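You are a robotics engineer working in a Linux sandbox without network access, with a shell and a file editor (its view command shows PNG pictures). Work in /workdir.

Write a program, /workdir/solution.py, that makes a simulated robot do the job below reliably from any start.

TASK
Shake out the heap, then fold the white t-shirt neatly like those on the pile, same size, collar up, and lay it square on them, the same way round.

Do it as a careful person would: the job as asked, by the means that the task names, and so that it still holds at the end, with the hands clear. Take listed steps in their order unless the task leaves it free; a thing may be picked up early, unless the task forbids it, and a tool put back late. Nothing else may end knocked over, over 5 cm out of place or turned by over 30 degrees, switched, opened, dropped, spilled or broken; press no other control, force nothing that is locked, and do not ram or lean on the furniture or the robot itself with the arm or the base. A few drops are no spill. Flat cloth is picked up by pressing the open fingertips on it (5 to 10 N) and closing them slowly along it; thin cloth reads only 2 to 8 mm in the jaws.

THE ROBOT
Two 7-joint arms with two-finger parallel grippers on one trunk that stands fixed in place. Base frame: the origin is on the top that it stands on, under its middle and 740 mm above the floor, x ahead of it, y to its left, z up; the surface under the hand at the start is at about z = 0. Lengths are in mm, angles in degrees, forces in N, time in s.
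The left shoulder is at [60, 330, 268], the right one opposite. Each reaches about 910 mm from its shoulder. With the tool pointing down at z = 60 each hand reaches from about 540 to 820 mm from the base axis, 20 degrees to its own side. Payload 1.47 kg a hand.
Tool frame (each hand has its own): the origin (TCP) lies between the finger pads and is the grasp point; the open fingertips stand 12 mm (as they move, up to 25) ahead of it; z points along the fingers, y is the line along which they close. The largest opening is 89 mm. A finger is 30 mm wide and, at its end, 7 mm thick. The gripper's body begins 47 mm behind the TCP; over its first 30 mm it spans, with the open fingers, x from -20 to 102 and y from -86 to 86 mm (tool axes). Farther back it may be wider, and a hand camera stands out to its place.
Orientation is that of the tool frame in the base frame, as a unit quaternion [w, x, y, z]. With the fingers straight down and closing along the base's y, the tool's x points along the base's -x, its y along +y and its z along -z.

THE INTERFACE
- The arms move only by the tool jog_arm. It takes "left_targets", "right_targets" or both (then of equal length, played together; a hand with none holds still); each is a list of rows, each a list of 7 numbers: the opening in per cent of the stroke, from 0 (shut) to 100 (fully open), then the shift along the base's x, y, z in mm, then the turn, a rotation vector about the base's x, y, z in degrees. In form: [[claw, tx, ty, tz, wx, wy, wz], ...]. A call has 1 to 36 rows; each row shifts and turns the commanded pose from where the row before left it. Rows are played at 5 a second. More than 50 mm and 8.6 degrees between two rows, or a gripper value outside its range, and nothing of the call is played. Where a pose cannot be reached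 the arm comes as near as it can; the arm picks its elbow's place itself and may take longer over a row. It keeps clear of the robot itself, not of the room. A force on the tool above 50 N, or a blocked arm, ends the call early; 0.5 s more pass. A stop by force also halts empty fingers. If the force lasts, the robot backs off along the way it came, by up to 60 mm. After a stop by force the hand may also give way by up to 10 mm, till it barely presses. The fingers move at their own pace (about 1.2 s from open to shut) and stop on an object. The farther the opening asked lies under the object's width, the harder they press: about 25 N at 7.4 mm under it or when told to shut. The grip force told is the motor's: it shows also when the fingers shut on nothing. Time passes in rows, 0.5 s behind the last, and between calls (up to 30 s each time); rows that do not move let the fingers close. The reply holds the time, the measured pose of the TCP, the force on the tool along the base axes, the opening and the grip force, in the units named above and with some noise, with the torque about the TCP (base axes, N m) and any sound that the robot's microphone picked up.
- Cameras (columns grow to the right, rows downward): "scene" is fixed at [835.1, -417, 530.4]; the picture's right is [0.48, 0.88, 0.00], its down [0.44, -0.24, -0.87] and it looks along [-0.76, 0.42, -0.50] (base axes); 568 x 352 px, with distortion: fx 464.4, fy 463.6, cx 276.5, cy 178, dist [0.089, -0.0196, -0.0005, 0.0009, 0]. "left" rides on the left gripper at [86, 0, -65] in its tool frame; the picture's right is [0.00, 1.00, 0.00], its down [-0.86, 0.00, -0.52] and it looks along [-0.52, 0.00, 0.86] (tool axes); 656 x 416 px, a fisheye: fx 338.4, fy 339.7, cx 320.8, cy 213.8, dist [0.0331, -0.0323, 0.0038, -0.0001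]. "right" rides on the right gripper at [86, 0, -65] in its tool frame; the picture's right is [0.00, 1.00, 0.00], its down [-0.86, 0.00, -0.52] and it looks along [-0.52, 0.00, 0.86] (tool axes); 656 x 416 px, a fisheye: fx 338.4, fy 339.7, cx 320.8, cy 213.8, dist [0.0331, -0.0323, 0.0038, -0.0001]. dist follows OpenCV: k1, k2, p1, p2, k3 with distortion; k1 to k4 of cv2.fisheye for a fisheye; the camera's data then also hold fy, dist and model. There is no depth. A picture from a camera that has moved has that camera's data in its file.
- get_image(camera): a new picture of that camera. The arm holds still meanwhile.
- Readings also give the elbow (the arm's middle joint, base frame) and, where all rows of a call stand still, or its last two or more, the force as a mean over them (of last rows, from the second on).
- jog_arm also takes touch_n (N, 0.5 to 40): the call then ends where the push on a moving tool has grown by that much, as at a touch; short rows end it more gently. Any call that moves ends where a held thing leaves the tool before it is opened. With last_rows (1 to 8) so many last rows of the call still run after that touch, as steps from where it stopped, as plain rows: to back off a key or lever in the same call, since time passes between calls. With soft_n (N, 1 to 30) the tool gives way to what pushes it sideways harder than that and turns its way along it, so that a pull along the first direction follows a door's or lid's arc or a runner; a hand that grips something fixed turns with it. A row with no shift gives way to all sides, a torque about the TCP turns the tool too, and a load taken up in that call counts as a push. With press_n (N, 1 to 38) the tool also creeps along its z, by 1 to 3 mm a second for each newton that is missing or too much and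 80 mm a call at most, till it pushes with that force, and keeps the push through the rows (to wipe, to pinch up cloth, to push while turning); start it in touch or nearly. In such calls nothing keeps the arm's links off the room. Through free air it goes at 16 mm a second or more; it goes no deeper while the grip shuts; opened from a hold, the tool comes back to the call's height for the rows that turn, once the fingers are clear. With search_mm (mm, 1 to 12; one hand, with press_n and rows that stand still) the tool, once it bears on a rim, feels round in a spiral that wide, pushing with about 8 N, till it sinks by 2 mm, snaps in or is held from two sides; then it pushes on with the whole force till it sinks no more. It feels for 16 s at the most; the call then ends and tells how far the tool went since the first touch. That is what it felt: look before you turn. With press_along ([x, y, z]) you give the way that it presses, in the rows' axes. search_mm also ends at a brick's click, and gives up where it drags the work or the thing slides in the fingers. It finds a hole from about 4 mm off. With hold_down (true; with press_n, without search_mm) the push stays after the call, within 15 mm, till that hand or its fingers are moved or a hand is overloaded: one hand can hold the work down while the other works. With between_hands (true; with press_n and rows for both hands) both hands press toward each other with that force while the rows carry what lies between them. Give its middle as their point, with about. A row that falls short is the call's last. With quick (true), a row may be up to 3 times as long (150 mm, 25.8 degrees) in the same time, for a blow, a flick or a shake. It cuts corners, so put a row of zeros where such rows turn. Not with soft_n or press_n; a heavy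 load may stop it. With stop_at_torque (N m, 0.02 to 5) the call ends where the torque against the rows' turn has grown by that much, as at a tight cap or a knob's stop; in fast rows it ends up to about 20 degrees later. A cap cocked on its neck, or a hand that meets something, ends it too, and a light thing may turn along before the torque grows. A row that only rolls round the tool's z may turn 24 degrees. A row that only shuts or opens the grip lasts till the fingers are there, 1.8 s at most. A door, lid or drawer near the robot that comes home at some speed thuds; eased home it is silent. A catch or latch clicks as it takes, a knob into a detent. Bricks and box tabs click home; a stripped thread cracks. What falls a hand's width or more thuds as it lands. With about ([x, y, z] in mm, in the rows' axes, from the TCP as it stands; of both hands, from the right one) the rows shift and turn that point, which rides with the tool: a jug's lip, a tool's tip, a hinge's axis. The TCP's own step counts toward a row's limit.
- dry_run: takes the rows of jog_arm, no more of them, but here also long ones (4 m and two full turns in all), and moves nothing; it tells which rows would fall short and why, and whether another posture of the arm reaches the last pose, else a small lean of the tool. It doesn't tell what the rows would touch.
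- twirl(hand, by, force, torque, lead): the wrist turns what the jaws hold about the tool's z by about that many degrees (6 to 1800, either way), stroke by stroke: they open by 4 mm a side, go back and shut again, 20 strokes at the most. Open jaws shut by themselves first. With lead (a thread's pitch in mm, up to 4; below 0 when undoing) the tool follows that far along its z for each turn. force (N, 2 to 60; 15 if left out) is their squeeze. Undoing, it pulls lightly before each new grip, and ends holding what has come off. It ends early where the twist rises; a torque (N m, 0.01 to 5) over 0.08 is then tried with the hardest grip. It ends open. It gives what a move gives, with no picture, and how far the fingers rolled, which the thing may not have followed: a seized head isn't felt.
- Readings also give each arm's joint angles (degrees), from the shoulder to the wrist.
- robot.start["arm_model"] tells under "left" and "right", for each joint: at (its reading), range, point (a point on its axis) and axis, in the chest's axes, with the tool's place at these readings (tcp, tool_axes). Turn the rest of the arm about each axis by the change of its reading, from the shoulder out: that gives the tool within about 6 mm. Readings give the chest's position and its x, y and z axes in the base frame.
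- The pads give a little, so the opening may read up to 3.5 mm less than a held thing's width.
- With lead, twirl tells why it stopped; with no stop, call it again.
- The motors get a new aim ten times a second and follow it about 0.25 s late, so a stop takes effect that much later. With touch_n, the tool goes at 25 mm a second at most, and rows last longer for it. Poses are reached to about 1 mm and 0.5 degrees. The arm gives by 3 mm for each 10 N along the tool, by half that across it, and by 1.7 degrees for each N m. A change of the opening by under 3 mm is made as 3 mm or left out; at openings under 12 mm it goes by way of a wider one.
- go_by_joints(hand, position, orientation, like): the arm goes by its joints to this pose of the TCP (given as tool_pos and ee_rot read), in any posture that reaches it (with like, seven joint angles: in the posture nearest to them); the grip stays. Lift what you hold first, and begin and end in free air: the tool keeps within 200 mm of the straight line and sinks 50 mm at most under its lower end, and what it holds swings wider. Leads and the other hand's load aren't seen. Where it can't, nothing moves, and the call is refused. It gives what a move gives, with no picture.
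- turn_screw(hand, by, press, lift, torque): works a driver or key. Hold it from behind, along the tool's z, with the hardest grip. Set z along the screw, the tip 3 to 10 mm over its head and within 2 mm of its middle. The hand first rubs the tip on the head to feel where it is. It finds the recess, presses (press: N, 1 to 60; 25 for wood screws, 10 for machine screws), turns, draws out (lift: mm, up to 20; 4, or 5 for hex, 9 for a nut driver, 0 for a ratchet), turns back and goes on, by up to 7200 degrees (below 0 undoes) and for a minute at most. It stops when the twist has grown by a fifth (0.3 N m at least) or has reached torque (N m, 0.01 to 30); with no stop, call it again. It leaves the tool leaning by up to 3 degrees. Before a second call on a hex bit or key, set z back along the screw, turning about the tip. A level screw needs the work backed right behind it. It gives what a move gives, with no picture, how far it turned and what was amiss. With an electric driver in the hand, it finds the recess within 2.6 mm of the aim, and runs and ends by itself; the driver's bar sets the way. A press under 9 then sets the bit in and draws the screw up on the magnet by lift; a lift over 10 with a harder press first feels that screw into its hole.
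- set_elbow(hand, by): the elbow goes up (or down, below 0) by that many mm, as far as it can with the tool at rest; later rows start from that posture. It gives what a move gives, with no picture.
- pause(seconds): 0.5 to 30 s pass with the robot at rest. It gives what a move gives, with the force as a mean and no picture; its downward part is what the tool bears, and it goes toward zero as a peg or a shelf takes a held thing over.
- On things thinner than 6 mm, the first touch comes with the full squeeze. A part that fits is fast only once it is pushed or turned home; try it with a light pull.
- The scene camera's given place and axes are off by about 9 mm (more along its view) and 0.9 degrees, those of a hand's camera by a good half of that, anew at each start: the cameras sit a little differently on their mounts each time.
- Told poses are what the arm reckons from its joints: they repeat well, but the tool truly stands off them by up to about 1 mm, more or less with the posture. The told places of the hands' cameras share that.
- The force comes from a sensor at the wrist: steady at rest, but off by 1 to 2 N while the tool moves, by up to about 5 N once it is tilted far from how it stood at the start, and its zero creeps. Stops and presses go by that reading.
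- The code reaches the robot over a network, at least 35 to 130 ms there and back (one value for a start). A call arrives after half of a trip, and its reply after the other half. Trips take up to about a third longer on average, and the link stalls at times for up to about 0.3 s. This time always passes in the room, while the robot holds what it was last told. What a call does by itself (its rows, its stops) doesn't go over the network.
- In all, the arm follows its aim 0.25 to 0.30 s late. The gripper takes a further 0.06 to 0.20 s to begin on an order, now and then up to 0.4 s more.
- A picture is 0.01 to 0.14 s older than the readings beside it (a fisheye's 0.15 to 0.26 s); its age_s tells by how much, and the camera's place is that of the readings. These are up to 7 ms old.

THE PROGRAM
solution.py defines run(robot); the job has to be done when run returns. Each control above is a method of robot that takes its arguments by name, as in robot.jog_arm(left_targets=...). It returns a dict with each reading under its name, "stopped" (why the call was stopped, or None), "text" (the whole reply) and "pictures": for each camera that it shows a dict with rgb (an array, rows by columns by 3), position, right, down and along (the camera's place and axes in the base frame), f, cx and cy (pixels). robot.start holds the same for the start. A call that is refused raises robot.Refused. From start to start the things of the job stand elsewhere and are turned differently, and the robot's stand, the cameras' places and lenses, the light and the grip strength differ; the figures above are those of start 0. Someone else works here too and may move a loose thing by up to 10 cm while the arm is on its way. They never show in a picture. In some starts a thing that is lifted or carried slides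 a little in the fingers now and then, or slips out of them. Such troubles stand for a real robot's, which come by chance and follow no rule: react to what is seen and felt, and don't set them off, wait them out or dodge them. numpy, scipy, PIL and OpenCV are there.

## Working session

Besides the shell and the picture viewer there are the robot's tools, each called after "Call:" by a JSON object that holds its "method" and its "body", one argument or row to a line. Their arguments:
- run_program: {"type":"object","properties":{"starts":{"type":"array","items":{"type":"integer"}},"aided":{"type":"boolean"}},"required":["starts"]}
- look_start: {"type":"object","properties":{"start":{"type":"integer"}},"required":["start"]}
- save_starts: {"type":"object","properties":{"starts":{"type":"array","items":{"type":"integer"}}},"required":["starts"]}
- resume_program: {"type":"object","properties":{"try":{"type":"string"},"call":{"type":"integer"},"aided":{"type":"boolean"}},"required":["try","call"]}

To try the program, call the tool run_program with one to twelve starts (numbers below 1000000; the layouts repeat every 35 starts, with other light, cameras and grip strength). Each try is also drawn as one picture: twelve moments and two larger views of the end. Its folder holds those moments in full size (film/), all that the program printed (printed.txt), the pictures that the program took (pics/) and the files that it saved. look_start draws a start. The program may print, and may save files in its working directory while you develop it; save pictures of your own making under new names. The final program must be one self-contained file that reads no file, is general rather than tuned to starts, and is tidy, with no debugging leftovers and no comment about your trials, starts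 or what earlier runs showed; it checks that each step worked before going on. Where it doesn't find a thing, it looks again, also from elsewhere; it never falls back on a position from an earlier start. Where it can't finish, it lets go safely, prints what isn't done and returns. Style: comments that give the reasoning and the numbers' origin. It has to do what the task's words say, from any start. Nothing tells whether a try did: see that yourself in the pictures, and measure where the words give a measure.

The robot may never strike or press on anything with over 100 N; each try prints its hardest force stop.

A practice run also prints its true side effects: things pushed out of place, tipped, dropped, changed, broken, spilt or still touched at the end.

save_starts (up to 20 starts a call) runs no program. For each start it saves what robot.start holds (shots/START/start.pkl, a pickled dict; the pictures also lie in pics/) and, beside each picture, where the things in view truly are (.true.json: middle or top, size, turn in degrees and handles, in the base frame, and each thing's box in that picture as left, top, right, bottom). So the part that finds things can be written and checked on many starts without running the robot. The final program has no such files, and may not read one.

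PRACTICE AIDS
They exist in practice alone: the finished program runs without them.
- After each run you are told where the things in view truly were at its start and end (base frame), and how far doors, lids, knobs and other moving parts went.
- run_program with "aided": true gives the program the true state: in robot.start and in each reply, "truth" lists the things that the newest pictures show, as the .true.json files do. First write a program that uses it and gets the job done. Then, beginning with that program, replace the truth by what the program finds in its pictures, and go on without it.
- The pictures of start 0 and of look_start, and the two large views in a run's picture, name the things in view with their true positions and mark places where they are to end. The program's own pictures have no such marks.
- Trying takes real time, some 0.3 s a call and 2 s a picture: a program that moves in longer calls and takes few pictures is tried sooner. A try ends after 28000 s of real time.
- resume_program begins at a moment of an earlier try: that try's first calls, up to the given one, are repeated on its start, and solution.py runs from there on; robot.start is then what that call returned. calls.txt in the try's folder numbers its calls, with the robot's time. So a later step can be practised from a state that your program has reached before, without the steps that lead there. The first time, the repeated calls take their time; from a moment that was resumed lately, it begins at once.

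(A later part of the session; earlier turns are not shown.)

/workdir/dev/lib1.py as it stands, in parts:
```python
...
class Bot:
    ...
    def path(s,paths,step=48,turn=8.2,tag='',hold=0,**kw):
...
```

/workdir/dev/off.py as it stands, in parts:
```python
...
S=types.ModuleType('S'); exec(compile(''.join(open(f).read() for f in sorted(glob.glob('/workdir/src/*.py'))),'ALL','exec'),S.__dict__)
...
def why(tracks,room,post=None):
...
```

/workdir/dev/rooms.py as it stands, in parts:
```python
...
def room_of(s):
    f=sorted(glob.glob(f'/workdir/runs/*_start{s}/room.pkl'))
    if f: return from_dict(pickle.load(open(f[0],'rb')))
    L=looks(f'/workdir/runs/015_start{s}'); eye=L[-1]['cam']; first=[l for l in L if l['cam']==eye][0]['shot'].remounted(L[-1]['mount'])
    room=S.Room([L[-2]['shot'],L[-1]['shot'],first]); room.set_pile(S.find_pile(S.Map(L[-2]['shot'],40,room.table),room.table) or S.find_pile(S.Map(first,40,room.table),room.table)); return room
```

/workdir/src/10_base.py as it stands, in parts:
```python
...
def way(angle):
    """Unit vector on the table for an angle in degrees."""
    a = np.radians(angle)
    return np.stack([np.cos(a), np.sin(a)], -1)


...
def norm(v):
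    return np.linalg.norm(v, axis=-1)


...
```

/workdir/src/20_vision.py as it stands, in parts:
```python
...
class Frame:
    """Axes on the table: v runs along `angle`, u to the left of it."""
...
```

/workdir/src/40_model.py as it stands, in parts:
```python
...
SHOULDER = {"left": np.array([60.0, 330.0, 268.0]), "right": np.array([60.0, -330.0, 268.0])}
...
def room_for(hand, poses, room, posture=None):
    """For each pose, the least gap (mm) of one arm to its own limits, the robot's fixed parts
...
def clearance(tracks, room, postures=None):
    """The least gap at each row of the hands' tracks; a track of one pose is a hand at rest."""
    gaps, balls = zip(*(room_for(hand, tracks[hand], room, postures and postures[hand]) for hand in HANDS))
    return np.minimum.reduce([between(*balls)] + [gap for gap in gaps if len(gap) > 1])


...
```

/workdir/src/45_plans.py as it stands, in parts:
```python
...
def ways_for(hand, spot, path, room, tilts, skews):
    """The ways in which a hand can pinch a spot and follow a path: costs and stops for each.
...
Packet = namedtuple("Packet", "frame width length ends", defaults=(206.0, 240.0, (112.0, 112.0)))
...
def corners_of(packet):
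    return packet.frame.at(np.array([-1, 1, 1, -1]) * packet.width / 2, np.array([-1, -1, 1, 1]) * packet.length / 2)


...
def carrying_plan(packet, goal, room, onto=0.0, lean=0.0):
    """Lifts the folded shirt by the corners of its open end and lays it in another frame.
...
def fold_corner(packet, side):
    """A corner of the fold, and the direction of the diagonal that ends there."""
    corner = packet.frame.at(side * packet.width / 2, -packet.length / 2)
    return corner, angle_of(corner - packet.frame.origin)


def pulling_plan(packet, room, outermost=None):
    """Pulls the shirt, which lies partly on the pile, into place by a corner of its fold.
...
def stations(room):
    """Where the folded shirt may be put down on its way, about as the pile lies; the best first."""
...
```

```bash
cd /workdir; for f in dev/e36.py dev/t5.py dev/t12.py dev/off.py dev/fake.py dev/res2.py dev/logp.py dev/ids.py dev/mk.sh dev/var.sh dev/rooms.py dev/ctx.py; do echo "#### $f"; cat $f; done
```

```text
#### dev/e36.py
def measure(j,angle):
    cloth=j.look(16); F,w,l=squared(cloth.mask,Frame(cloth.middle,angle)); u,v=F.of(cloth.edge)
    l2=v.max()+l/2; F=Frame(F.at(0,(l2-l)/2),F.angle)
    say('packet',F.origin,F.angle,float(w),float(l),float(l2), np.ptp(F.of(cloth.edge),axis=1), 'widths', np.diff(extent(cloth.mask,F,np.arange(-100,101,25)),axis=0)); return cloth,F,(w,l2)
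def open_carry(j,cloth,F,size,goal,onto,flip):
    us=np.array([side*(size[0]/2-SIDE) for side in (1,-1)])
    say('end profile',cloth.ends(F,np.arange(-90,91,15))[1])
    vs=cloth.ends(F,us-12*np.sign(us))[1]-INSET; say('collar spots',np.array(us),vs)
    spots=[Spot(F.at(u,v),F.angle,6,(0,),DIP) for u,v in zip(us,vs)]; hang=vs.mean()-GATHER+size[1]/2
    laid=Frame(goal.at(0,vs.mean()-GATHER),goal.angle)
    plan=best_of(laying_plan(pair,us[0]-us[1]+4,hang,laid,j.room,[same_face_side(pair,F.angle+180)*(-1 if flip else 1)],onto,10,0) for pair in (spots,spots[::-1]))
    say("plan",goal.angle,plan and float(plan.worth))
    if not plan: return None
    for s in plan.stops: say(s['left'],s['right'])
    A=j.arms; hands=list(HANDS); A.travel(plan.over); A.set_claws(hands,OPEN); A.move([plan.start]); press=dict(press_n=PRESS,press_along=[0,0,-1])
    A.jog({h:[STILL]*7 for h in hands},**press)
    if WATCH: [A.picture(h) for h in hands]
    A.set_claws(hands,0,**press)
    if WATCH: [A.picture(h) for h in hands]
    j.carry(plan.stops[:LIFTED],40); j.arms.picture('scene')
    if WATCH: [A.picture(h) for h in hands]
    j.carry(plan.stops[LIFTED:],35); j.arms.picture('scene')
    j.let_go(hands,goal.angle,OUT); return True
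def roll(j,F,size):
    spots=[Spot(F.at(side*(size[0]/2-18),RINSET-size[1]/2),F.angle,6,(0,),RDIP) for side in (1,-1)]; D=BACK
    arc=[(-30,80,0),(-D/2,HIGH,0),(-D,HIGH,0),(-D+150,HIGH+15,.5),(-D+310,HIGH,1),(-D+385,75,1),(-D+425,36,1)]
    paths=[[[*(s.point+v*F.along),z,0,*(-t*20*F.along),1] for v,z,t in arc] for s in spots]
    plan=best_of(plan_for(dict(zip(hands,zip(spots,paths))),j.room) for hands in (HANDS,HANDS[::-1]))
    hands=j.pinch(plan,ROPEN,4); j.carry(plan.stops,40); j.arms.picture('scene'); j.let_go(hands,F.angle,((12,6),(25,8),(28,95)))
@guarded
def run(robot):
    j,key=resumed(robot,'017:11'); shirt=Frame([440,200],252); pile=j.room.pile; a=ANGLE
    if HALVE is not None:
        cloth=j.look(10)
        shirt,edges=cloth.along_sides(shirt,(1,-1),430)
        neck,length=shirt.of(cloth.neck(shirt))
        across=edges[:,0]+[-17,17]; places=list(zip(across,cloth.ends(shirt,across)[0]+8))
        j.turn_over(halving_plan(shirt,places,length+HALVE,j.room),56)
    cloth,F,size=measure(j,a)
    if ROLL:
        roll(j,F,size); cloth,F,size=measure(j,a+180)
    if not PILE or not open_carry(j,cloth,F,size,pile.frame,PILE_TOP+10,False):
        for a in ANGLES:
            if open_carry(j,cloth,F,size,Frame([370,20],a),0,False): break
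        cloth,F,size=measure(j,a)
    else: j.look_at_pile()
    j.arms.picture('scene')
#### dev/t5.py
# whole job offline with an idealised shirt: tests the planners
import sys,time,traceback; sys.path.insert(0,'dev')
from fake import *
from rooms import room_of
verbose='-v' in sys.argv
if not verbose: S.say=lambda *a:0
class FC(S.Cloth):
    def __init__(s,poly,room,ink):
        s.room=room; s.mask=S.painted(poly); s.points,s.edge=S.GRID[s.mask],S.outline(s.mask); s.middle=s.points.mean(0); s.depth=S.depth_in(s.mask); s.ink=np.zeros((300*ink,2)); s.whole=True
        s.view=types.SimpleNamespace(height=6,shot=types.SimpleNamespace(place=np.array([380,0,720.])))
def sym(h): h=np.array(h,float); return np.vstack([h,h[::-1]*[-1,1]])
def trial(s,seed):
    rng=np.random.default_rng(seed); r=Fake((glob.glob(f'runs/015_start{s}')+glob.glob(f'runs/03[67]_start{s}'))[0]); j=S.Job(r); j.room=j.arms.room=r.room=ROOM; j.places=PL.get(s)
    j.eye=min(S.HANDS,key=lambda h:S.norm(ROOM.pile.frame.origin-S.SHOULDER[h][:2])); st={}; log=[]; ROOM.shunned=[]
    c=np.array(r.L[0]['truth']['white']['centre'][:2]); a=np.arange(0,360,40)+rng.uniform(0,40); st['poly']=c+S.way(a)*rng.uniform(70,115,len(a))[:,None]; st['k']=0; st['face']=rng.random()<.5
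    j.note_pile=lambda *a:0; j.square_up=lambda:(j.look_at_pile(),[])[1]; j.shot=lambda h:0
    def look(height=6): j.view([300,0]); return FC(st['poly'],ROOM,st['face'] and st['k']>=3 or st.get('f',0)>2)
    j.look=look; lay=j.lay; to=j.turn_over
    def lay2(plan,F,opening=50):
        lay(plan,F); hang=plan.stops[2]['left' if 'left' in plan.start else 'right'][2]-60; G=S.Frame(F.origin+rng.normal(0,6,2),F.angle+180+rng.normal(0,2)); m=rng.choice([-1,1])
        if len(plan.start)==1: P=np.array([[0,-10],[60,120],[70,400],[0,520],[-80,350],[-60,100]]); st['k']=1; log.append('D')
        elif hang==370 and st['k']==1: P=np.array([[270,-5],[m*90+30,300],[m*90-30,300],[-270,-5]]); st['k']=2; log.append('X')
        elif hang==370: P=sym([[240,0],[230,40],[176,70],[170,340]]); st['k']=3; log.append('S'); st['body']=F.angle
        else:
            pair=[S.Spot(plan.start[h][:2],0) for h in S.HANDS]; side=np.sign(F.of(plan.stops[-1]['left'][:2])[0]); st['face']^=bool(side!=S.same_face_side(pair,st['body'])); st['body']=G.angle
            P=S.SHIRT if hang>400 else sym([[176,0],[176,260],[150,330]]); log.append(f"{'H' if hang>400 else 'h'}{F.angle:.0f}"); st['G']=G; st['f']=0
        st['poly']=G.at(*P.T); return F
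    def to2(plan,opening):
        to(plan,opening); st['f']+=1; log.append('f%d'%plan.worth); P=S.SHIRT.copy(); P[:,0]=np.clip(P[:,0],-100 if st['f']>1 else -300,100)
        st['poly']=st['G'].at(*P.T)
        if st['f']>2: st['poly']=S.Frame(st['G'].at(0,108),st['G'].angle+180).at(*PK.T)
    PK=sym([[103,-120],[103,112],[55,128],[40,120]]); tw=j.tow
    def tow2(plan,F): tw(plan,F); log.append('T%d'%plan.worth); st['poly']=S.Frame(F.origin+rng.normal(0,8,2),F.angle+rng.normal(0,4)).at(*PK.T)
    j.tow=tow2
    j.lay=lay2; j.turn_over=to2; t=time.time()
    try: j.attempt(); log.append('OK')
    except (S.Trouble,S.GiveUp) as e: log.append(repr(e)+'@'+'<'.join([f.name for f in traceback.extract_tb(e.__traceback__)][::-1][:5]))
    PL[s]=j.places; print(s,seed,' '.join(log),f'| sim {r.t:.0f} cpu {time.time()-t:.0f} seats {r.seats} trips {r.trips} worst {r.worst:.0f}',flush=True)
PL={}
for a in sys.argv[1:]:
    if a=='-v': continue
    s,*seeds=map(int,a.split(':')); ROOM=room_of(s)
    for seed in seeds or (0,1): trial(s,seed)
#### dev/t12.py
import sys,time; sys.path.insert(0,'/workdir/dev')
from off import *; from rooms import room_of
for s in map(int,sys.argv[1:]) if len(sys.argv)>1 else range(35):
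    R=room_of(s); t=time.time(); R.stations=S.stations(R); st=R.stations[0]; L=R.landings=S.landings(R); t=time.time()-t; P=R.pile.frame
    out=[]
    for c,F,lean in L:
        p=S.carrying_plan(S.Packet(st),F,R,50,lean); far=S.OTHER[R.pile.hand]
        out.append(f"{np.round(P.of(F.origin)).astype(int).tolist()} t{S.wrap(F.angle-P.angle):.0f} l{lean} w{p.worth:.0f} far{max(S.norm(k[far][4:]) for k in p.stops):.0f}")
    print(s,f'{t:.0f}s',P.origin.round(),round(P.angle),'st',st.origin.round(),st.angle,' | '.join(out),flush=True)
#### dev/off.py
import sys,glob,pickle,json,numpy as np,cv2,types,os
sys.path.insert(0,'/workdir/dev')
from cam import load; from sheet import sheet
S=types.ModuleType('S'); exec(compile(''.join(open(f).read() for f in sorted(glob.glob('/workdir/src/*.py'))),'ALL','exec'),S.__dict__)
def looks(run,mount=None):
    L=pickle.load(open(run+'/looks.pkl','rb'))
    fs=[f for f in sorted(glob.glob(run+'/pics/*.png')) if not os.path.basename(f).startswith('000')]
    assert len(fs)>=len(L),(len(fs),len(L))
    fs=fs[-len(L):] if len(fs)>len(L) else fs
    for l,f in zip(L,fs):
        l['file']=f
        if l['cam']!='scene':
            m=l.get('mount',np.zeros(6)) if mount is None else mount[l['cam']]
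            l['shot']=S.Shot(load(f),l['poses'],l['cam'],m)
    return L
def crop(im,box):
    x0,x1,y0,y1=box; g=S.GRID[0,0]
    return im[int((x0-g[0])/2):int((x1-g[0])/2),int((y0-g[1])/2):int((y1-g[1])/2)]
def colour(shot,z=0,dim=True):
    c,seen=shot.from_above(z); im=(np.exp(c)-4).clip(0,255).astype(np.uint8)[:,:,::-1].copy()
    if dim: im[~seen]//=3
    return im
def px(p): return np.round((np.asarray(p)-S.GRID[0,0])[...,::-1]/2).astype(np.int32)
def poly(im,P,c,closed=True): cv2.polylines(im,[px(P)],closed,c,1)
def dot(im,p,c,r=3): cv2.circle(im,px(p[:2]).tolist(),r,c,-1)
def cont(im,m,c): cv2.drawContours(im,cv2.findContours(m.astype(np.uint8),cv2.RETR_LIST,cv2.CHAIN_APPROX_NONE)[0],-1,c,1)
NAMES='u1 u2 elb f1 f2 f3 wr fl g190 g140 b+ b- cam fin+ fin-'.split()
def why(tracks,room,post=None):
    out=[]; B={}
    for h in S.HANDS:
        P=tracks[h]; e,w,sp=post[h] if post else S.elbow_up(h,P); b=S.arm_balls(h,P,e,w); B[h]=b; fl,z=b[...,:2],b[...,2]
        if len(P)<2: continue
        G={'mast':S.norm(fl)-S.MAST_RADIUS,'room':room.gap(fl,z),'pile':room.over_pile(fl,z)}
        c=np.hypot(S.norm(fl-S.SHOULDER[h][:2]),np.maximum(z-268,0))-68; c[:,:7]=np.inf; G['own']=c
        G['other']=np.hypot(S.norm(fl-S.SHOULDER[S.OTHER[h]][:2]),np.maximum(z-380,0))-np.interp(z,[100,220],[68,108])
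        zz=z.copy(); zz[:,-2:]=999; G['table']=zz
        for n,g in G.items():
            g=g-S.BALL_RADII; i,k=np.unravel_index(g.argmin(),g.shape); out.append((g.min(),f'{h[0]}:{n}:{NAMES[k]}@{i}/{len(P)}'))
        i=sp.argmin(); out.append((sp[i]+10,f'{h[0]}:limit@{i}/{len(P)}{P[i].round().astype(int).tolist()}'))
    g=S.norm(B['left'][:,:,None]-B['right'][:,None])-S.BALLS_APART; i,a,b=np.unravel_index(g.argmin(),g.shape); out.append((g.min(),f'pair:{NAMES[a]}-{NAMES[b]}@{i}/{len(g)}'))
    return [f'{g:.0f} {n}' for g,n in sorted(out) if g<=5]
#### dev/fake.py
# offline stand-in for the robot: exact joints, pictures rendered from a painted table with a polygon shirt
from off import *
MODEL=pickle.load(open('/workdir/runs/014_start10/elb.pkl','rb'))[0]
import inspect
def who(): return '<'.join([f.function for f in inspect.stack()[2:12] if f.function not in ('jog','move','call','jog_arm','lay2','to2','trial','<module>')][:3])
class Fake:
    class Refused(Exception): pass
    def __init__(s,run):
        s.L=looks(run); s.t=0; s.r={'arm_model':MODEL}; s.ch={h:S.Chain(h,MODEL[h]) for h in S.HANDS}; s.room=None; s.worst=99; s.n=0; s.seats=0; s.trips=0
        s.arms=S.Arms.__new__(S.Arms); s.arms.reading=s.r
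        for h in S.HANDS: s.go_by_joints(h,S.VIEW[h][:3],np.roll(S.rotation(S.VIEW[h]).as_quat(),1),[27,-30,0,80,0,100,27])
        s.start=dict(s.r)
    def rep(s): s.n+=1; return dict(s.r,stopped=None,text='',time=s.t)
    def go_by_joints(s,hand,position,orientation,like):
        q0=s.r.get(hand+'_joint angles'); same=q0 is not None and np.linalg.norm(np.subtract(position,s.r[hand+'_tool_pos']))<2
        s.r[hand+'_tool_pos']=position; s.r[hand+'_ee_rot']=orientation; s.r[hand+'_contact_force']=[0,0,0]; s.r[hand+'_width']=5; q=np.array(like,float)
        for k in range(5): q=s.ch[hand].toward(q,s.arms.pose(hand))
        if s.room:
            tr,po=s.ch[hand].sweep(q0,q); o=S.OTHER[hand]; T={hand:tr,o:s.arms.pose(o)[None]}; P={hand:po,o:s.ch[o].follow(s.r[o+'_joint angles'],T[o])}; g=S.clearance(T,s.room,P).min()
            if g<min(s.worst,-8): print('   tightJ',who(),round(g),why(T,s.room,P)[:1],q0.round(),q.round())
            s.worst=min(s.worst,g); s.t+=0.8+np.abs(q-q0).max()/50; s.seats+=same; s.trips+=not same
        s.r[hand+'_joint angles']=q; return s.rep()
    def get_image(s,camera):
        l=[l for l in s.L if l['cam']==camera][0]; return dict(s.rep(),pictures={camera:l['shot'].picture})
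    def jog_arm(s,**k):
        n=max(len(v) for m,v in k.items() if m.endswith('targets'))
        for i in range(n):
            for h in S.HANDS:
                if h+'_targets' not in k: continue
                row=k[h+'_targets'][i]; q=3 if k.get('quick') else 1
                assert np.linalg.norm(row[1:4])<=50*q and np.linalg.norm(row[4:])<=8.6*q,row
                s.r[h+'_tool_pos']=np.add(s.r[h+'_tool_pos'],row[1:4]); s.r[h+'_ee_rot']=np.roll((S.Rotation.from_rotvec(row[4:],degrees=True)*S.Rotation.from_quat(np.roll(s.r[h+'_ee_rot'],-1))).as_quat(),1)
                if k.get('press_n'): s.r[h+'_tool_pos'][2]=29
                s.r[h+'_joint angles']=s.ch[h].toward(s.r[h+'_joint angles'],s.arms.pose(h))
            if s.room:
                T={h:np.array([s.arms.pose(h)]*2) for h in S.HANDS}; po={h:s.ch[h].follow(s.r[h+'_joint angles'],T[h]) for h in S.HANDS}; g=S.clearance(T,s.room,po).min()
                if g<min(s.worst,-8): print('   tight',who(),f'{i}/{n}',round(g),'plan',round(S.clearance(T,s.room).min()),why(T,s.room,po)[:1],[T[h][0].round().astype(int).tolist() for h in S.HANDS],[s.r[h+'_joint angles'].round().astype(int).tolist() for h in S.HANDS])
                s.worst=min(s.worst,g)
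        s.t+=0.5+0.2*n
        return s.rep()
S.say=lambda *a:print(*a)
#### dev/res2.py
def resumed(robot,key=None):
    W=[t for t in robot.start['truth'] if 'white' in t['name']][0]
    if not key: d,key=min((norm(np.subtract(c,W['centre']))+norm(np.subtract(k,W['neck'])),a) for a in CTX if a!='model' for n,c,k in CTX[a]['states'])
    C=CTX[key]; say('ctx',key)
    robot.start.setdefault('arm_model',CTX['model']); j=Job(robot); j.eye=C['eye']; j.mount[j.eye]=np.array(C['mount']); R=Room.__new__(Room)
    un=lambda b:np.unpackbits(np.frombuffer(b,np.uint8))[:MIDDLE.size].reshape(MIDDLE.shape)>0
    R.shunned=[]; R.table=un(C['table']); R.on_table=depth_in(R.table); R.off_basket=-depth_in(un(C['basket'])); R.walls=[(np.array(o),x) for o,x in C['walls']]
    p=C['pile']; R.set_pile(Pile(Frame(p[0],p[1]),p[2],p[3],np.array(p[4]),p[5])); j.room=j.arms.room=R
    for h in HANDS: j.arms.claw[h]=round(robot.start[h+'_width']/0.888) if robot.start[h+'_width']>15 else 0
    return j,key
def guarded(f):
    def run(robot):
        try: f(robot)
        except Exception as e:
            import traceback; say(traceback.format_exc()); print('CRASH',repr(e))
    return run
#### dev/logp.py


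# ---- development only: log of calls with truth
import time as _time, pickle as _pickle
_T0 = _time.time(); _LOG = open('log.txt', 'w'); TRUTH = {}; _N = [0]; _SAVED = []
def _i(v): return str([round(float(x)) for x in np.ravel(v)]).replace(' ', '')
def say(*a): print(*[_i(x) if isinstance(x, np.ndarray) else (round(x, 2) if isinstance(x, float) else x) for x in a], file=_LOG, flush=True)
def _truth(r):
    for t in r.get('truth', []): TRUTH[t['name'].split()[-2] if 'shirt' in t['name'] else t['name']] = t
_call = Arms.call
def _logged(self, control, **k):
    import inspect
    if not _N[0]: _truth(self.robot.start)
    who = [f.function for f in inspect.stack()[1:7] if f.function not in ('jog', 'move', 'call', 'set_claws', 'picture', 'run', '<module>')][:2]
    try: r = _call(self, control, **k)
    except Exception as e:
        say('REFUSED', control, who, str(e)[:300]); raise
    _N[0] += 1; _truth(r); R = self.reading
    if control == 'get_image':
        W = TRUTH.get('white')
        say(f"{_N[0]} t={R['time']:.0f} pic {k['camera']}", *(['own', _i(W['own_corners'][0]), _i(W['own_corners'][1]), _i(W['own_corners'][2]), _i(W['own_corners'][3]), 'neck', _i(W['neck']), 'top', W['top_z']] if W and 'own_corners' in W else []))
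        _SAVED.append(dict(n=_N[0], cam=k['camera'], truth=dict(TRUTH), poses=self.poses()))
        _pickle.dump(_SAVED, open('looks.pkl', 'wb'))
    else:
        say(f"{_N[0]} [{_time.time()-_T0:.0f}] t={R['time']:.0f} {'<'.join(who)}", *[f"{h[0].upper()}{_i(self.pose(h))} w{R[h+'_width']} F{_i(R[h+'_contact_force'])} e{norm(elbow_up(h,self.pose(h)[None])[0][0]-R[h+'_elbow']):.0f}" for h in HANDS], r['stopped'] or '', *[l[:80] for l in r['text'].split('\n') if 'out of reach' in l])
    return r
Arms.call = _logged

_shot = Job.shot
def _shot2(self, hand):
    s = _shot(self, hand); _SAVED[-1]['mount'] = self.mount[hand].copy(); _pickle.dump(_SAVED, open('looks.pkl', 'wb')); return s
Job.shot = _shot2

_survey = Job.survey
def _survey2(self):
    _survey(self); R = self.room; P = R.pile; G = TRUTH.get('grey')
    _pickle.dump(dict(eye=self.eye, mount=self.mount[self.eye].tolist(), table=np.packbits(R.table).tobytes(), basket=np.packbits(R.off_basket < 0).tobytes(), walls=[(o.tolist(), float(d)) for o, d in R.walls],
        pile=(P.frame.origin.tolist(), P.frame.angle, float(P.width), float(P.length), P.ink.tolist(), float(P.light))), open('room.pkl', 'wb'))
    say('surveyed', P.frame.origin, P.frame.angle, float(P.width), float(P.length), *(['err', P.frame.origin - G['centre'][:2], float(wrap(P.frame.angle - G['yaw'] - 90))] if G else []), 'walls', [(round(float(angle_of(o))), round(d)) for o, d in R.walls])
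Job.survey = _survey2
#### dev/ids.py
IDS={5893.1: 0, 5120.7: 1, 5750.2: 2, 6123.5: 3, 6311.5: 4, 6343.2: 5, 6518.7: 6, 2486.0: 7, 4708.4: 8, 5624.2: 9, 6701.0: 10, 7783.5: 11, 6438.0: 12, 5376.3: 13, -116.2: 14, 6297.6: 15, 6189.9: 16, 5640.3: 17, -505.4: 18, 6752.2: 19, 4475.4: 20, 513.2: 21, -362.4: 22, 5150.3: 23, 5532.0: 24, 6662.1: 25, 6039.1: 26, 6780.8: 27, 6666.4: 28, 5131.6: 29, 8131.7: 30, 4480.0: 31, 5270.1: 32, 5037.1: 33, 6431.6: 34, 6530.4: 35, 5162.1: 36}
def start_id(robot):
    p=robot.start['pictures'].get('scene')
    return IDS.get(round(float(p['f']+p['position'][0]*7+p['position'][1]),1),-1) if p else -1
#### dev/mk.sh
#!/bin/sh
cd /workdir; cat src/*.py dev/logp.py "$@" > solution.py; python3 -m py_compile solution.py
#### dev/var.sh
#!/bin/sh
# dev/var.sh eNN "A=1;B=2"
cd /workdir; echo "$2" > dev/var.py; dev/mk.sh dev/ctxdata.py dev/res2.py dev/lib2.py dev/var.py dev/$1.py
#### dev/rooms.py
from off import *
def from_dict(C):
    R=S.Room.__new__(S.Room); un=lambda b:np.unpackbits(np.frombuffer(b,np.uint8))[:S.MIDDLE.size].reshape(S.MIDDLE.shape)>0
    R.table=un(C['table']); R.on_table=S.depth_in(R.table); b=un(C['basket']); R.off_basket=-S.depth_in(b) if b.any() else np.full(b.shape,999.); R.walls=[(np.array(o),x) for o,x in C['walls']]; R.shunned=[]
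    p=C['pile']; R.set_pile(S.Pile(S.Frame(p[0],p[1]),p[2],p[3],np.array(p[4]),p[5])); return R
def room_of(s):
    f=sorted(glob.glob(f'/workdir/runs/*_start{s}/room.pkl'))
    if f: return from_dict(pickle.load(open(f[0],'rb')))
    L=looks(f'/workdir/runs/015_start{s}'); eye=L[-1]['cam']; first=[l for l in L if l['cam']==eye][0]['shot'].remounted(L[-1]['mount'])
    room=S.Room([L[-2]['shot'],L[-1]['shot'],first]); room.set_pile(S.find_pile(S.Map(L[-2]['shot'],40,room.table),room.table) or S.find_pile(S.Map(first,40,room.table),room.table)); return room
#### dev/ctx.py
import sys,zlib,base64; sys.path.insert(0,'/workdir/dev')
from off import *
D={}
for a in sys.argv[1:]:
    k,s=a.split(':'); run=f'runs/{k}_start{s}'; L=looks(run); eye=L[-1]['cam']; m=L[-1]['mount']
    i=[n for n,l in enumerate(L) if abs(l['poses'][eye][4]+8)<7 and abs(l['poses'][eye][2]-500)<3][0]
    first=[l for l in L if l['cam']==eye][0]['shot'].remounted(m); R=S.Room([L[i+1]['shot'],L[i]['shot'],first]); P=S.find_pile(S.Map(L[i+1]['shot'],40,R.table),R.table)
    D[a]=dict(eye=eye,mount=m.tolist(),table=np.packbits(R.table).tobytes(),basket=np.packbits(R.off_basket<0).tobytes(),walls=[(o.tolist(),float(d)) for o,d in R.walls],
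      pile=(P.frame.origin.tolist(),P.frame.angle,float(P.width),float(P.length),P.ink.tolist(),float(P.light)),states=[(l['n'],l['truth']['white']['centre'],l['truth']['white']['neck']) for l in L if 'white' in l['truth']])
D['model']=pickle.load(open('shots/0/start.pkl','rb'))['arm_model']
open('dev/ctxdata.py','w').write('\nimport base64,zlib\nCTX=eval(zlib.decompress(base64.b64decode(%r)).decode())\n'%base64.b64encode(zlib.compress(repr(D).encode(),9)))
```

```bash
cd /workdir; ls runs | tail -8; tail -20 runs/050_start11/log.txt | cut -c1-260; grep -h -o "e[0-9]* [a-z].*$" runs/0*/log.txt | sed 's/^e[0-9]* //' | sed 's/[0-9.]\+/N/g' | sort | uniq -c | sort -rn | head -20
```

```text
043_start11
044_start11
045_start11
046_start11
047_start11
048_start11
049_start11
050_start11
8 [33] t=276 pinch<turn_over L[530,187,31,187,-27,-3] w2.7 F[0,0,2] e1 R[379,236,30,341,0,0] w3.6 F[0,0,2] e3 stopped in row 1 (left hand): the held thing left the tool; the commanded pose is now the measured one
Traceback (most recent call last):
  File "solution.py", line 1865, in run
    try: f(robot)
         ~^^^^^^^
  File "solution.py", line 1917, in run
    j.turn_over(halving_plan(shirt,places,length+HALVE,j.room),56)
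    ~~~~~~~~~~~^^^^^^^^^^^^^^^^^^^^^^^^^^^^^^^^^^^^^^^^^^^^^^^^^^^
  File "solution.py", line 1575, in turn_over
    hands = self.pinch(plan, opening)
  File "solution.py", line 1484, in pinch
    self.arms.set_claws(hands, 0, **press)
    ~~~~~~~~~~~~~~~~~~~^^^^^^^^^^^^^^^^^^^
  File "solution.py", line 1258, in set_claws
    self.jog({hand: [STILL] for hand in hands}, **options)
    ~~~~~~~~^^^^^^^^^^^^^^^^^^^^^^^^^^^^^^^^^^^^^^^^^^^^^^
  File "solution.py", line 1254, in jog
    raise Trouble(f"a move ended early ({reply['stopped'] or 'out of reach'})")
<run_path>.Trouble: a move ended early (stopped in row 1 (left hand): the held thing left the tool; the commanded pose is now the measured one)

     64 own [N,-N,N] [N,-N,N] [N,-N,N] [N,-N,N] neck [N,-N,N] top N
     23 ink N direct True N
     12 own [N,N,N] [N,N,N] [N,N,N] [N,N,N] neck [N,N,N] top N
     10 arms')
      7 arm can: row N (row N: the arm would meet the robot's body; short by N mm and N degrees)
      6 by side, jaws along y N every row is in reach N
      6 by side, jaws along x, cams out N every row is in reach N
      6 by side, jaws along x, cams in N every row is in reach N
      5 own [N,-N,N] [N,-N,N] [N,N,N] [N,-N,N] neck [N,-N,N] top N
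      5 flap [N,N] wanted [N,N]
      4 was [N,-N] N
      4 t-shirt', 'centre': [N, -N, N], 'corners': [[N, -N, N], [N, -N, N], [N, -N, N], [N, -N, N]], 'top_z': N, 'own_corners': [[N, -N, N], [N, -N, N], [N, -N, N], [N, -N, N]], 'lies_open': N, 'neck': [N, -N, N]}, 'grey': {'name': 'folded grey t-shirt', 'centre': [N, -N, N], 'size': [N, N, N], 'yaw': N, 'tilt': N, 'foot_top_z': [N, N]}, 'black': {'name': 'folded black t-shirt', 'centre': [N, -N, N], 'size': [N, N, N], 'yaw': N, 'tilt': N, 'foot_top_z': [-N, N]}}
      4 now [N,-N] N
      3 t-shirt', 'centre': [N, N, N], 'corners': [[N, N, N], [N, N, N], [N, N, N], [N, N, N]], 'top_z': N, 'own_corners': [[N, N, N], [N, N, N], [N, N, N], [N, N, N]], 'lies_open': N, 'neck': [N, N, N]}, 'grey': {'name': 'folded grey t-shirt', 'centre': [N, N, N], 'size': [N, N, N], 'yaw': -N, 'tilt': N, 'foot_top_z': [N, N]}, 'black': {'name': 'folded black t-shirt', 'centre': [N, N, N], 'size': [N, N, N], 'yaw': -N, 'tilt': N, 'foot_top_z': [-N, N]}}
      3 shoulder); short by N mm and N degrees; another posture of the arm reaches the last pose) N
      3 arm is stretched; short by N mm and N degrees; no clear posture reaches the last pose from here; it does with the tool turned by [-N, -N, N] degrees about the base axes) N
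      2 t-shirt', 'centre': [N, -N, N], 'corners': [[N, -N, N], [N, N, N], [N, -N, N], [N, -N, N]], 'top_z': N, 'own_corners': [[N, -N, N], [N, -N, N], [N, N, N], [N, -N, N]], 'lies_open': N, 'neck': [N, -N, N]}, 'grey': {'name': 'folded grey t-shirt', 'centre': [N, -N, N], 'size': [N, N, N], 'yaw': N, 'tilt': N, 'foot_top_z': [N, N]}, 'black': {'name': 'folded black t-shirt', 'centre': [N, -N, N], 'size': [N, N, N], 'yaw': N, 'tilt': N, 'foot_top_z': [-N, N]}}
      2 stopped in row N (right hand): the arm was blocked (upper arm on something outside); the commanded pose is now the measured one
      2 own [N,N,N] [N,N,N] [N,N,N] [N,-N,N] neck [N,N,N] top N
      2 own [N,N,N] [N,N,N] [N,-N,N] [N,N,N] neck [N,N,N] top N
```

```bash
cd /workdir; export OMP_NUM_THREADS=1 OPENBLAS_NUM_THREADS=1; cat > dev/t13.py <<'EOF'
import sys,time; sys.path.insert(0,'/workdir/dev')
from off import *; from rooms import room_of
from itertools import product
for s in map(int,sys.argv[1:]):
    R=room_of(s); R.stations=S.stations(R); st=R.stations[0]; P=R.pile.frame; print(s,P.origin,P.angle,'st',st.origin,st.angle,R.walls)
    for side,pull,askew in product((1,-1),(0,60,125,180,210,250),(0,-30,30)):
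        goal,diag=S.fold_corner(S.Packet(P),side); way_in=diag+askew
        turn=askew-2*np.degrees(np.arctan(np.tan(np.radians(askew/2))*np.exp(pull/S.TRAIL)))
        c=S.fold_corner(S.Packet(S.Frame([0,0],P.angle+turn)),side)[0]; F=S.Frame(goal-pull*S.way(way_in)-c,P.angle+turn)
        far=S.norm(S.corners_of(S.Packet(F))[:2]-S.SHOULDER['left'][:2]).min()
        if far>930: continue
        pl=[S.carrying_plan(S.Packet(st),F,R,50,l) for l in (0,20,35)]; pp=S.pulling_plan(S.Packet(F),R) if pull else None
        print(side,pull,askew,F.origin.round(),round(F.angle),round(far),[p and round(p.worth) for p in pl],pp and round(pp.worth))
EOF
python3 dev/t13.py 4 22
```

```text
4 [ 368.44040625 -596.11059495] 184.99191881569138 st [362.  -4.] 180.0 [(array([-0.99997878, -0.00651452]), np.float64(223.83217159459215)), (array([-1.0000000e+00,  1.2246468e-16]), np.float64(236.0))]
1 0 0 [ 368. -596.] 185 915 [None, None, None] None
1 0 -30 [ 368. -596.] 185 915 [None, None, None] None
1 0 30 [ 368. -596.] 185 915 [None, None, None] None
1 60 0 [ 320. -561.] 185 862 [None, None, None] 23
1 60 -30 [ 327. -571.] 197 843 [None, None, None] 15
1 60 30 [ 331. -565.] 173 903 [None, None, None] 15
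1 125 0 [ 267. -523.] 185 805 [None, None, None] 23
1 125 -30 [ 288. -557.] 214 782 [None, None, None] 11
1 125 30 [ 306. -532.] 155 910 [None, None, None] 10
1 180 0 [ 222. -491.] 185 759 [None, None, None] 23
1 180 -30 [ 268. -556.] 232 755 [None, None, None] 7
1 210 0 [ 198. -474.] 185 734 [None, None, None] 23
1 210 -30 [ 264. -556.] 242 751 [None, None, None] None
1 250 0 [ 165. -450.] 185 701 [None, None, None] 23
1 250 -30 [ 265. -553.] 256 754 [None, None, None] None
-1 0 0 [ 368. -596.] 185 915 [None, None, None] None
-1 0 -30 [ 368. -596.] 185 915 [None, None, None] None
-1 0 30 [ 368. -596.] 185 915 [None, None, None] None
-1 60 -30 [ 337. -633.] 197 904 [None, None, None] 17
-1 125 -30 [ 318. -670.] 214 898 [None, None, None] 11
-1 180 -30 [ 313. -690.] 232 896 [None, None, None] 7
-1 210 -30 [ 313. -694.] 242 896 [None, None, None] -78
-1 250 -30 [ 310. -691.] 256 898 [None, None, None] None
22 [ 340.40989565 -319.2387115 ] 183.20291306675284 st [314.  -4.] 180.0 [(array([-0.99999657,  0.00261779]), np.float64(218.99921534900702)), (array([-1.0000000e+00,  1.2246468e-16]), np.float64(230.0))]
1 0 0 [ 340. -319.] 183 668 [None, None, None] None
1 0 -30 [ 340. -319.] 183 668 [None, None, None] None
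1 0 30 [ 340. -319.] 183 668 [None, None, None] None
1 60 0 [ 293. -283.] 183 611 [None, None, None] 24
1 60 -30 [ 300. -292.] 195 591 [None, None, None] 15
1 60 30 [ 304. -287.] 171 655 [None, None, None] 16
1 125 0 [ 241. -243.] 183 550 [None, None, None] 24
1 125 -30 [ 261. -278.] 213 519 [None, None, None] 10
1 125 30 [ 280. -254.] 154 660 [None, None, None] 11
1 180 0 [ 197. -210.] 183 498 [None, None, None] 24
1 180 -30 [ 241. -276.] 230 482 [None, None, None] 6
1 180 30 [ 273. -235.] 136 683 [None, None, None] 8
1 210 0 [ 174. -192.] 183 471 [None, None, None] 23
1 210 -30 [ 237. -276.] 241 474 [None, None, None] None
1 210 30 [ 271. -231.] 126 700 [None, None, None] -79
1 250 0 [ 142. -167.] 183 434 [None, None, None] 19
1 250 -30 [ 239. -273.] 254 473 [None, None, None] None
1 250 30 [ 269. -233.] 112 726 [None, None, None] None
-1 0 0 [ 340. -319.] 183 668 [None, None, None] None
-1 0 -30 [ 340. -319.] 183 668 [None, None, None] None
-1 0 30 [ 340. -319.] 183 668 [None, None, None] None
-1 60 0 [ 297. -361.] 183 679 [None, None, None] 24
-1 60 -30 [ 308. -355.] 195 648 [None, None, None] 16
-1 60 30 [ 303. -350.] 171 707 [None, None, None] 15
-1 125 0 [ 250. -406.] 183 696 [None, None, None] 24
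-1 125 -30 [ 288. -391.] 213 632 [None, None, None] 11
-1 125 30 [ 266. -369.] 154 751 [None, None, None] 10
-1 180 0 [ 211. -444.] 183 715 [None, None, None] 24
-1 180 -30 [ 282. -411.] 230 623 [None, None, None] 6
-1 180 30 [ 247. -373.] 136 791 [None, None, None] 7
-1 210 0 [ 189. -465.] 183 727 [None, None, None] 24
-1 210 -30 [ 282. -415.] 241 620 [None, None, None] -79
-1 210 30 [ 242. -374.] 126 814 [None, None, None] None
-1 250 0 [ 160. -492.] 183 744 [None, None, None] 19
-1 250 -30 [ 279. -413.] 254 618 [None, None, None] None
-1 250 30 [ 245. -377.] 112 845 [None, None, None] None
```

```bash
cd /workdir; export OMP_NUM_THREADS=1 OPENBLAS_NUM_THREADS=1; cat > dev/t14.py <<'EOF'
import sys,time; sys.path.insert(0,'/workdir/dev')
from off import *; from rooms import room_of
from itertools import product
pf=S.plan_for; last={}
def spy(tasks,room,*a): last['t']=tasks; return pf(tasks,room,*a)
S.plan_for=spy
def explain(R):
    T=last['t']; W={}
    for h,(spot,path) in T.items():
        c,st=S.ways_for(h,spot,path,R,(0,-14,14,-28,28),spot.skews); n=st.shape[1]
        rows=np.linspace(0,n-1,4*n-3); bl=np.maximum(0,1-np.abs(rows[:,None]-np.arange(n))); W[h]=bl@st
        g=S.room_for(h,W[h],R)[0]; k=g.min(1).argmax(); print('  ',h,len(c),'best gap',g[k][::4].round(), 'ok',(g.min(1)>5).sum())
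    best=max(((S.clearance({'left':a,'right':b},R).min(),i,j) for i,a in enumerate(W['left']) for j,b in enumerate(W['right'])))
    tr={'left':W['left'][best[1]],'right':W['right'][best[2]]}
    print('  best',round(best[0]),why(tr,R)); 
    for a,b in zip(tr['left'][::4],tr['right'][::4]): print('     ',a.round().astype(int),b.round().astype(int))
if __name__=='__main__':
  for s,(x,y,a) in ((4,(320,-561,185)),(4,(267,-523,185)),(22,(340,-319,183))):
    R=room_of(s); R.stations=S.stations(R); st=R.stations[0]
    print(s,x,y); S.carrying_plan(S.Packet(st),S.Frame([x,y],a),R,50,20); explain(R)
EOF
python3 dev/t14.py
```

```text
4 320 -561
   left 12 best gap [ 44.  12. 116. 126.  19.  24.  16.   2. -19.] ok 0
   right 12 best gap [ 93.  27. 151.  61.  46.  21.  21.  21.  16.] ok 9
  best -19 ['-19 l:other:wr@32/33', '-11 l:limit@3/33[268, 81, 70, 90, 12, -14]']
      [268  81 136  90  12 -14] [268 -89 136 100  12   2]
      [268  81  48  90  12 -14] [268 -89  48 100  12   2]
      [282  83 290  90   0 -14] [282 -91 290 100   0   0]
      [ 362 -190  290   92   11  -13] [ 370 -364  290  102   10    1]
      [ 442 -463  290   95   37  -45] [ 457 -636  290  105   20    2]
      [ 372 -469  230   95   32  -40] [ 387 -642  230  105   20    2]
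      [ 322 -473  169   95   21  -36] [ 338 -647  169  105   12    1]
      [ 278 -477  115   95   12  -31] [ 293 -651  115  105    6    1]
      [ 233 -481   81   95    4  -26] [ 248 -655   81  105   -9   16]
4 267 -523
   left 12 best gap [110.  34. 146.  31.  21. -21. -27. -36. -43.] ok 0
   right 12 best gap [112.  34. 148.  81.  78.  50.  38.  17. -13.] ok 0
  best -43 ['-43 l:other:fl@32/33', '-37 pair:fl-wr@4/33', '-24 r:room:fin+@31/33', '-10 r:limit@3/33[268, -89, 70, 90, 12, 14]', '0 l:limit@20/33[319, -431, 230, 105, 28, -17]']
      [268  81 136 100   7  30] [268 -89 136  90  12  14]
      [268  81  48 100   7  30] [268 -89  48  90  12  14]
      [282  83 290 100  -5  28] [282 -91 290  90   0  14]
      [ 335 -171  290  102   10   18] [ 343 -345  290   92    9   15]
      [ 389 -425  290  105   37  -26] [ 404 -598  290   95   19   16]
      [ 319 -431  230  105   28  -17] [ 334 -604  230   95   19   16]
      [ 269 -435  169  105   17  -18] [ 285 -609  169   95   11   15]
      [ 225 -439  115  105    9  -19] [ 240 -613  115   95    5   14]
      [ 180 -443   81  105    1  -26] [ 195 -617   81   95   -1   14]
22 340 -319
   left 9 best gap [ 81.  34. 133. 139.  29.  75.  92.  54.  22.] ok 9
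   right 9 best gap [ 66.  26. 139.  61. 120.  77.  76.  41.  20.] ok 9
  best -26 ['-26 pair:cam-cam@16/33']
      [220  81 136  80  12  -2] [220 -89 136 260   9 -16]
      [220  81  48  80  12  -2] [220 -89  48 260   9 -16]
      [234  83 290  80   0   0] [234 -91 290 260  -2 -14]
      [350 -71 290  82  10   1] [ 354 -245  290  262    8  -13]
      [ 465 -225  290   83   20    1] [ 474 -399  290  263   18  -13]
      [ 395 -229  230   83   20    1] [ 404 -403  230  263   18  -13]
      [ 345 -232  169   83   12    1] [ 355 -405  169  263   10  -13]
      [ 300 -234  115   83    6    0] [ 310 -408  115  263    4  -14]
      [ 256 -236   81   83    0    0] [ 265 -410   81  263   -7  -12]
```

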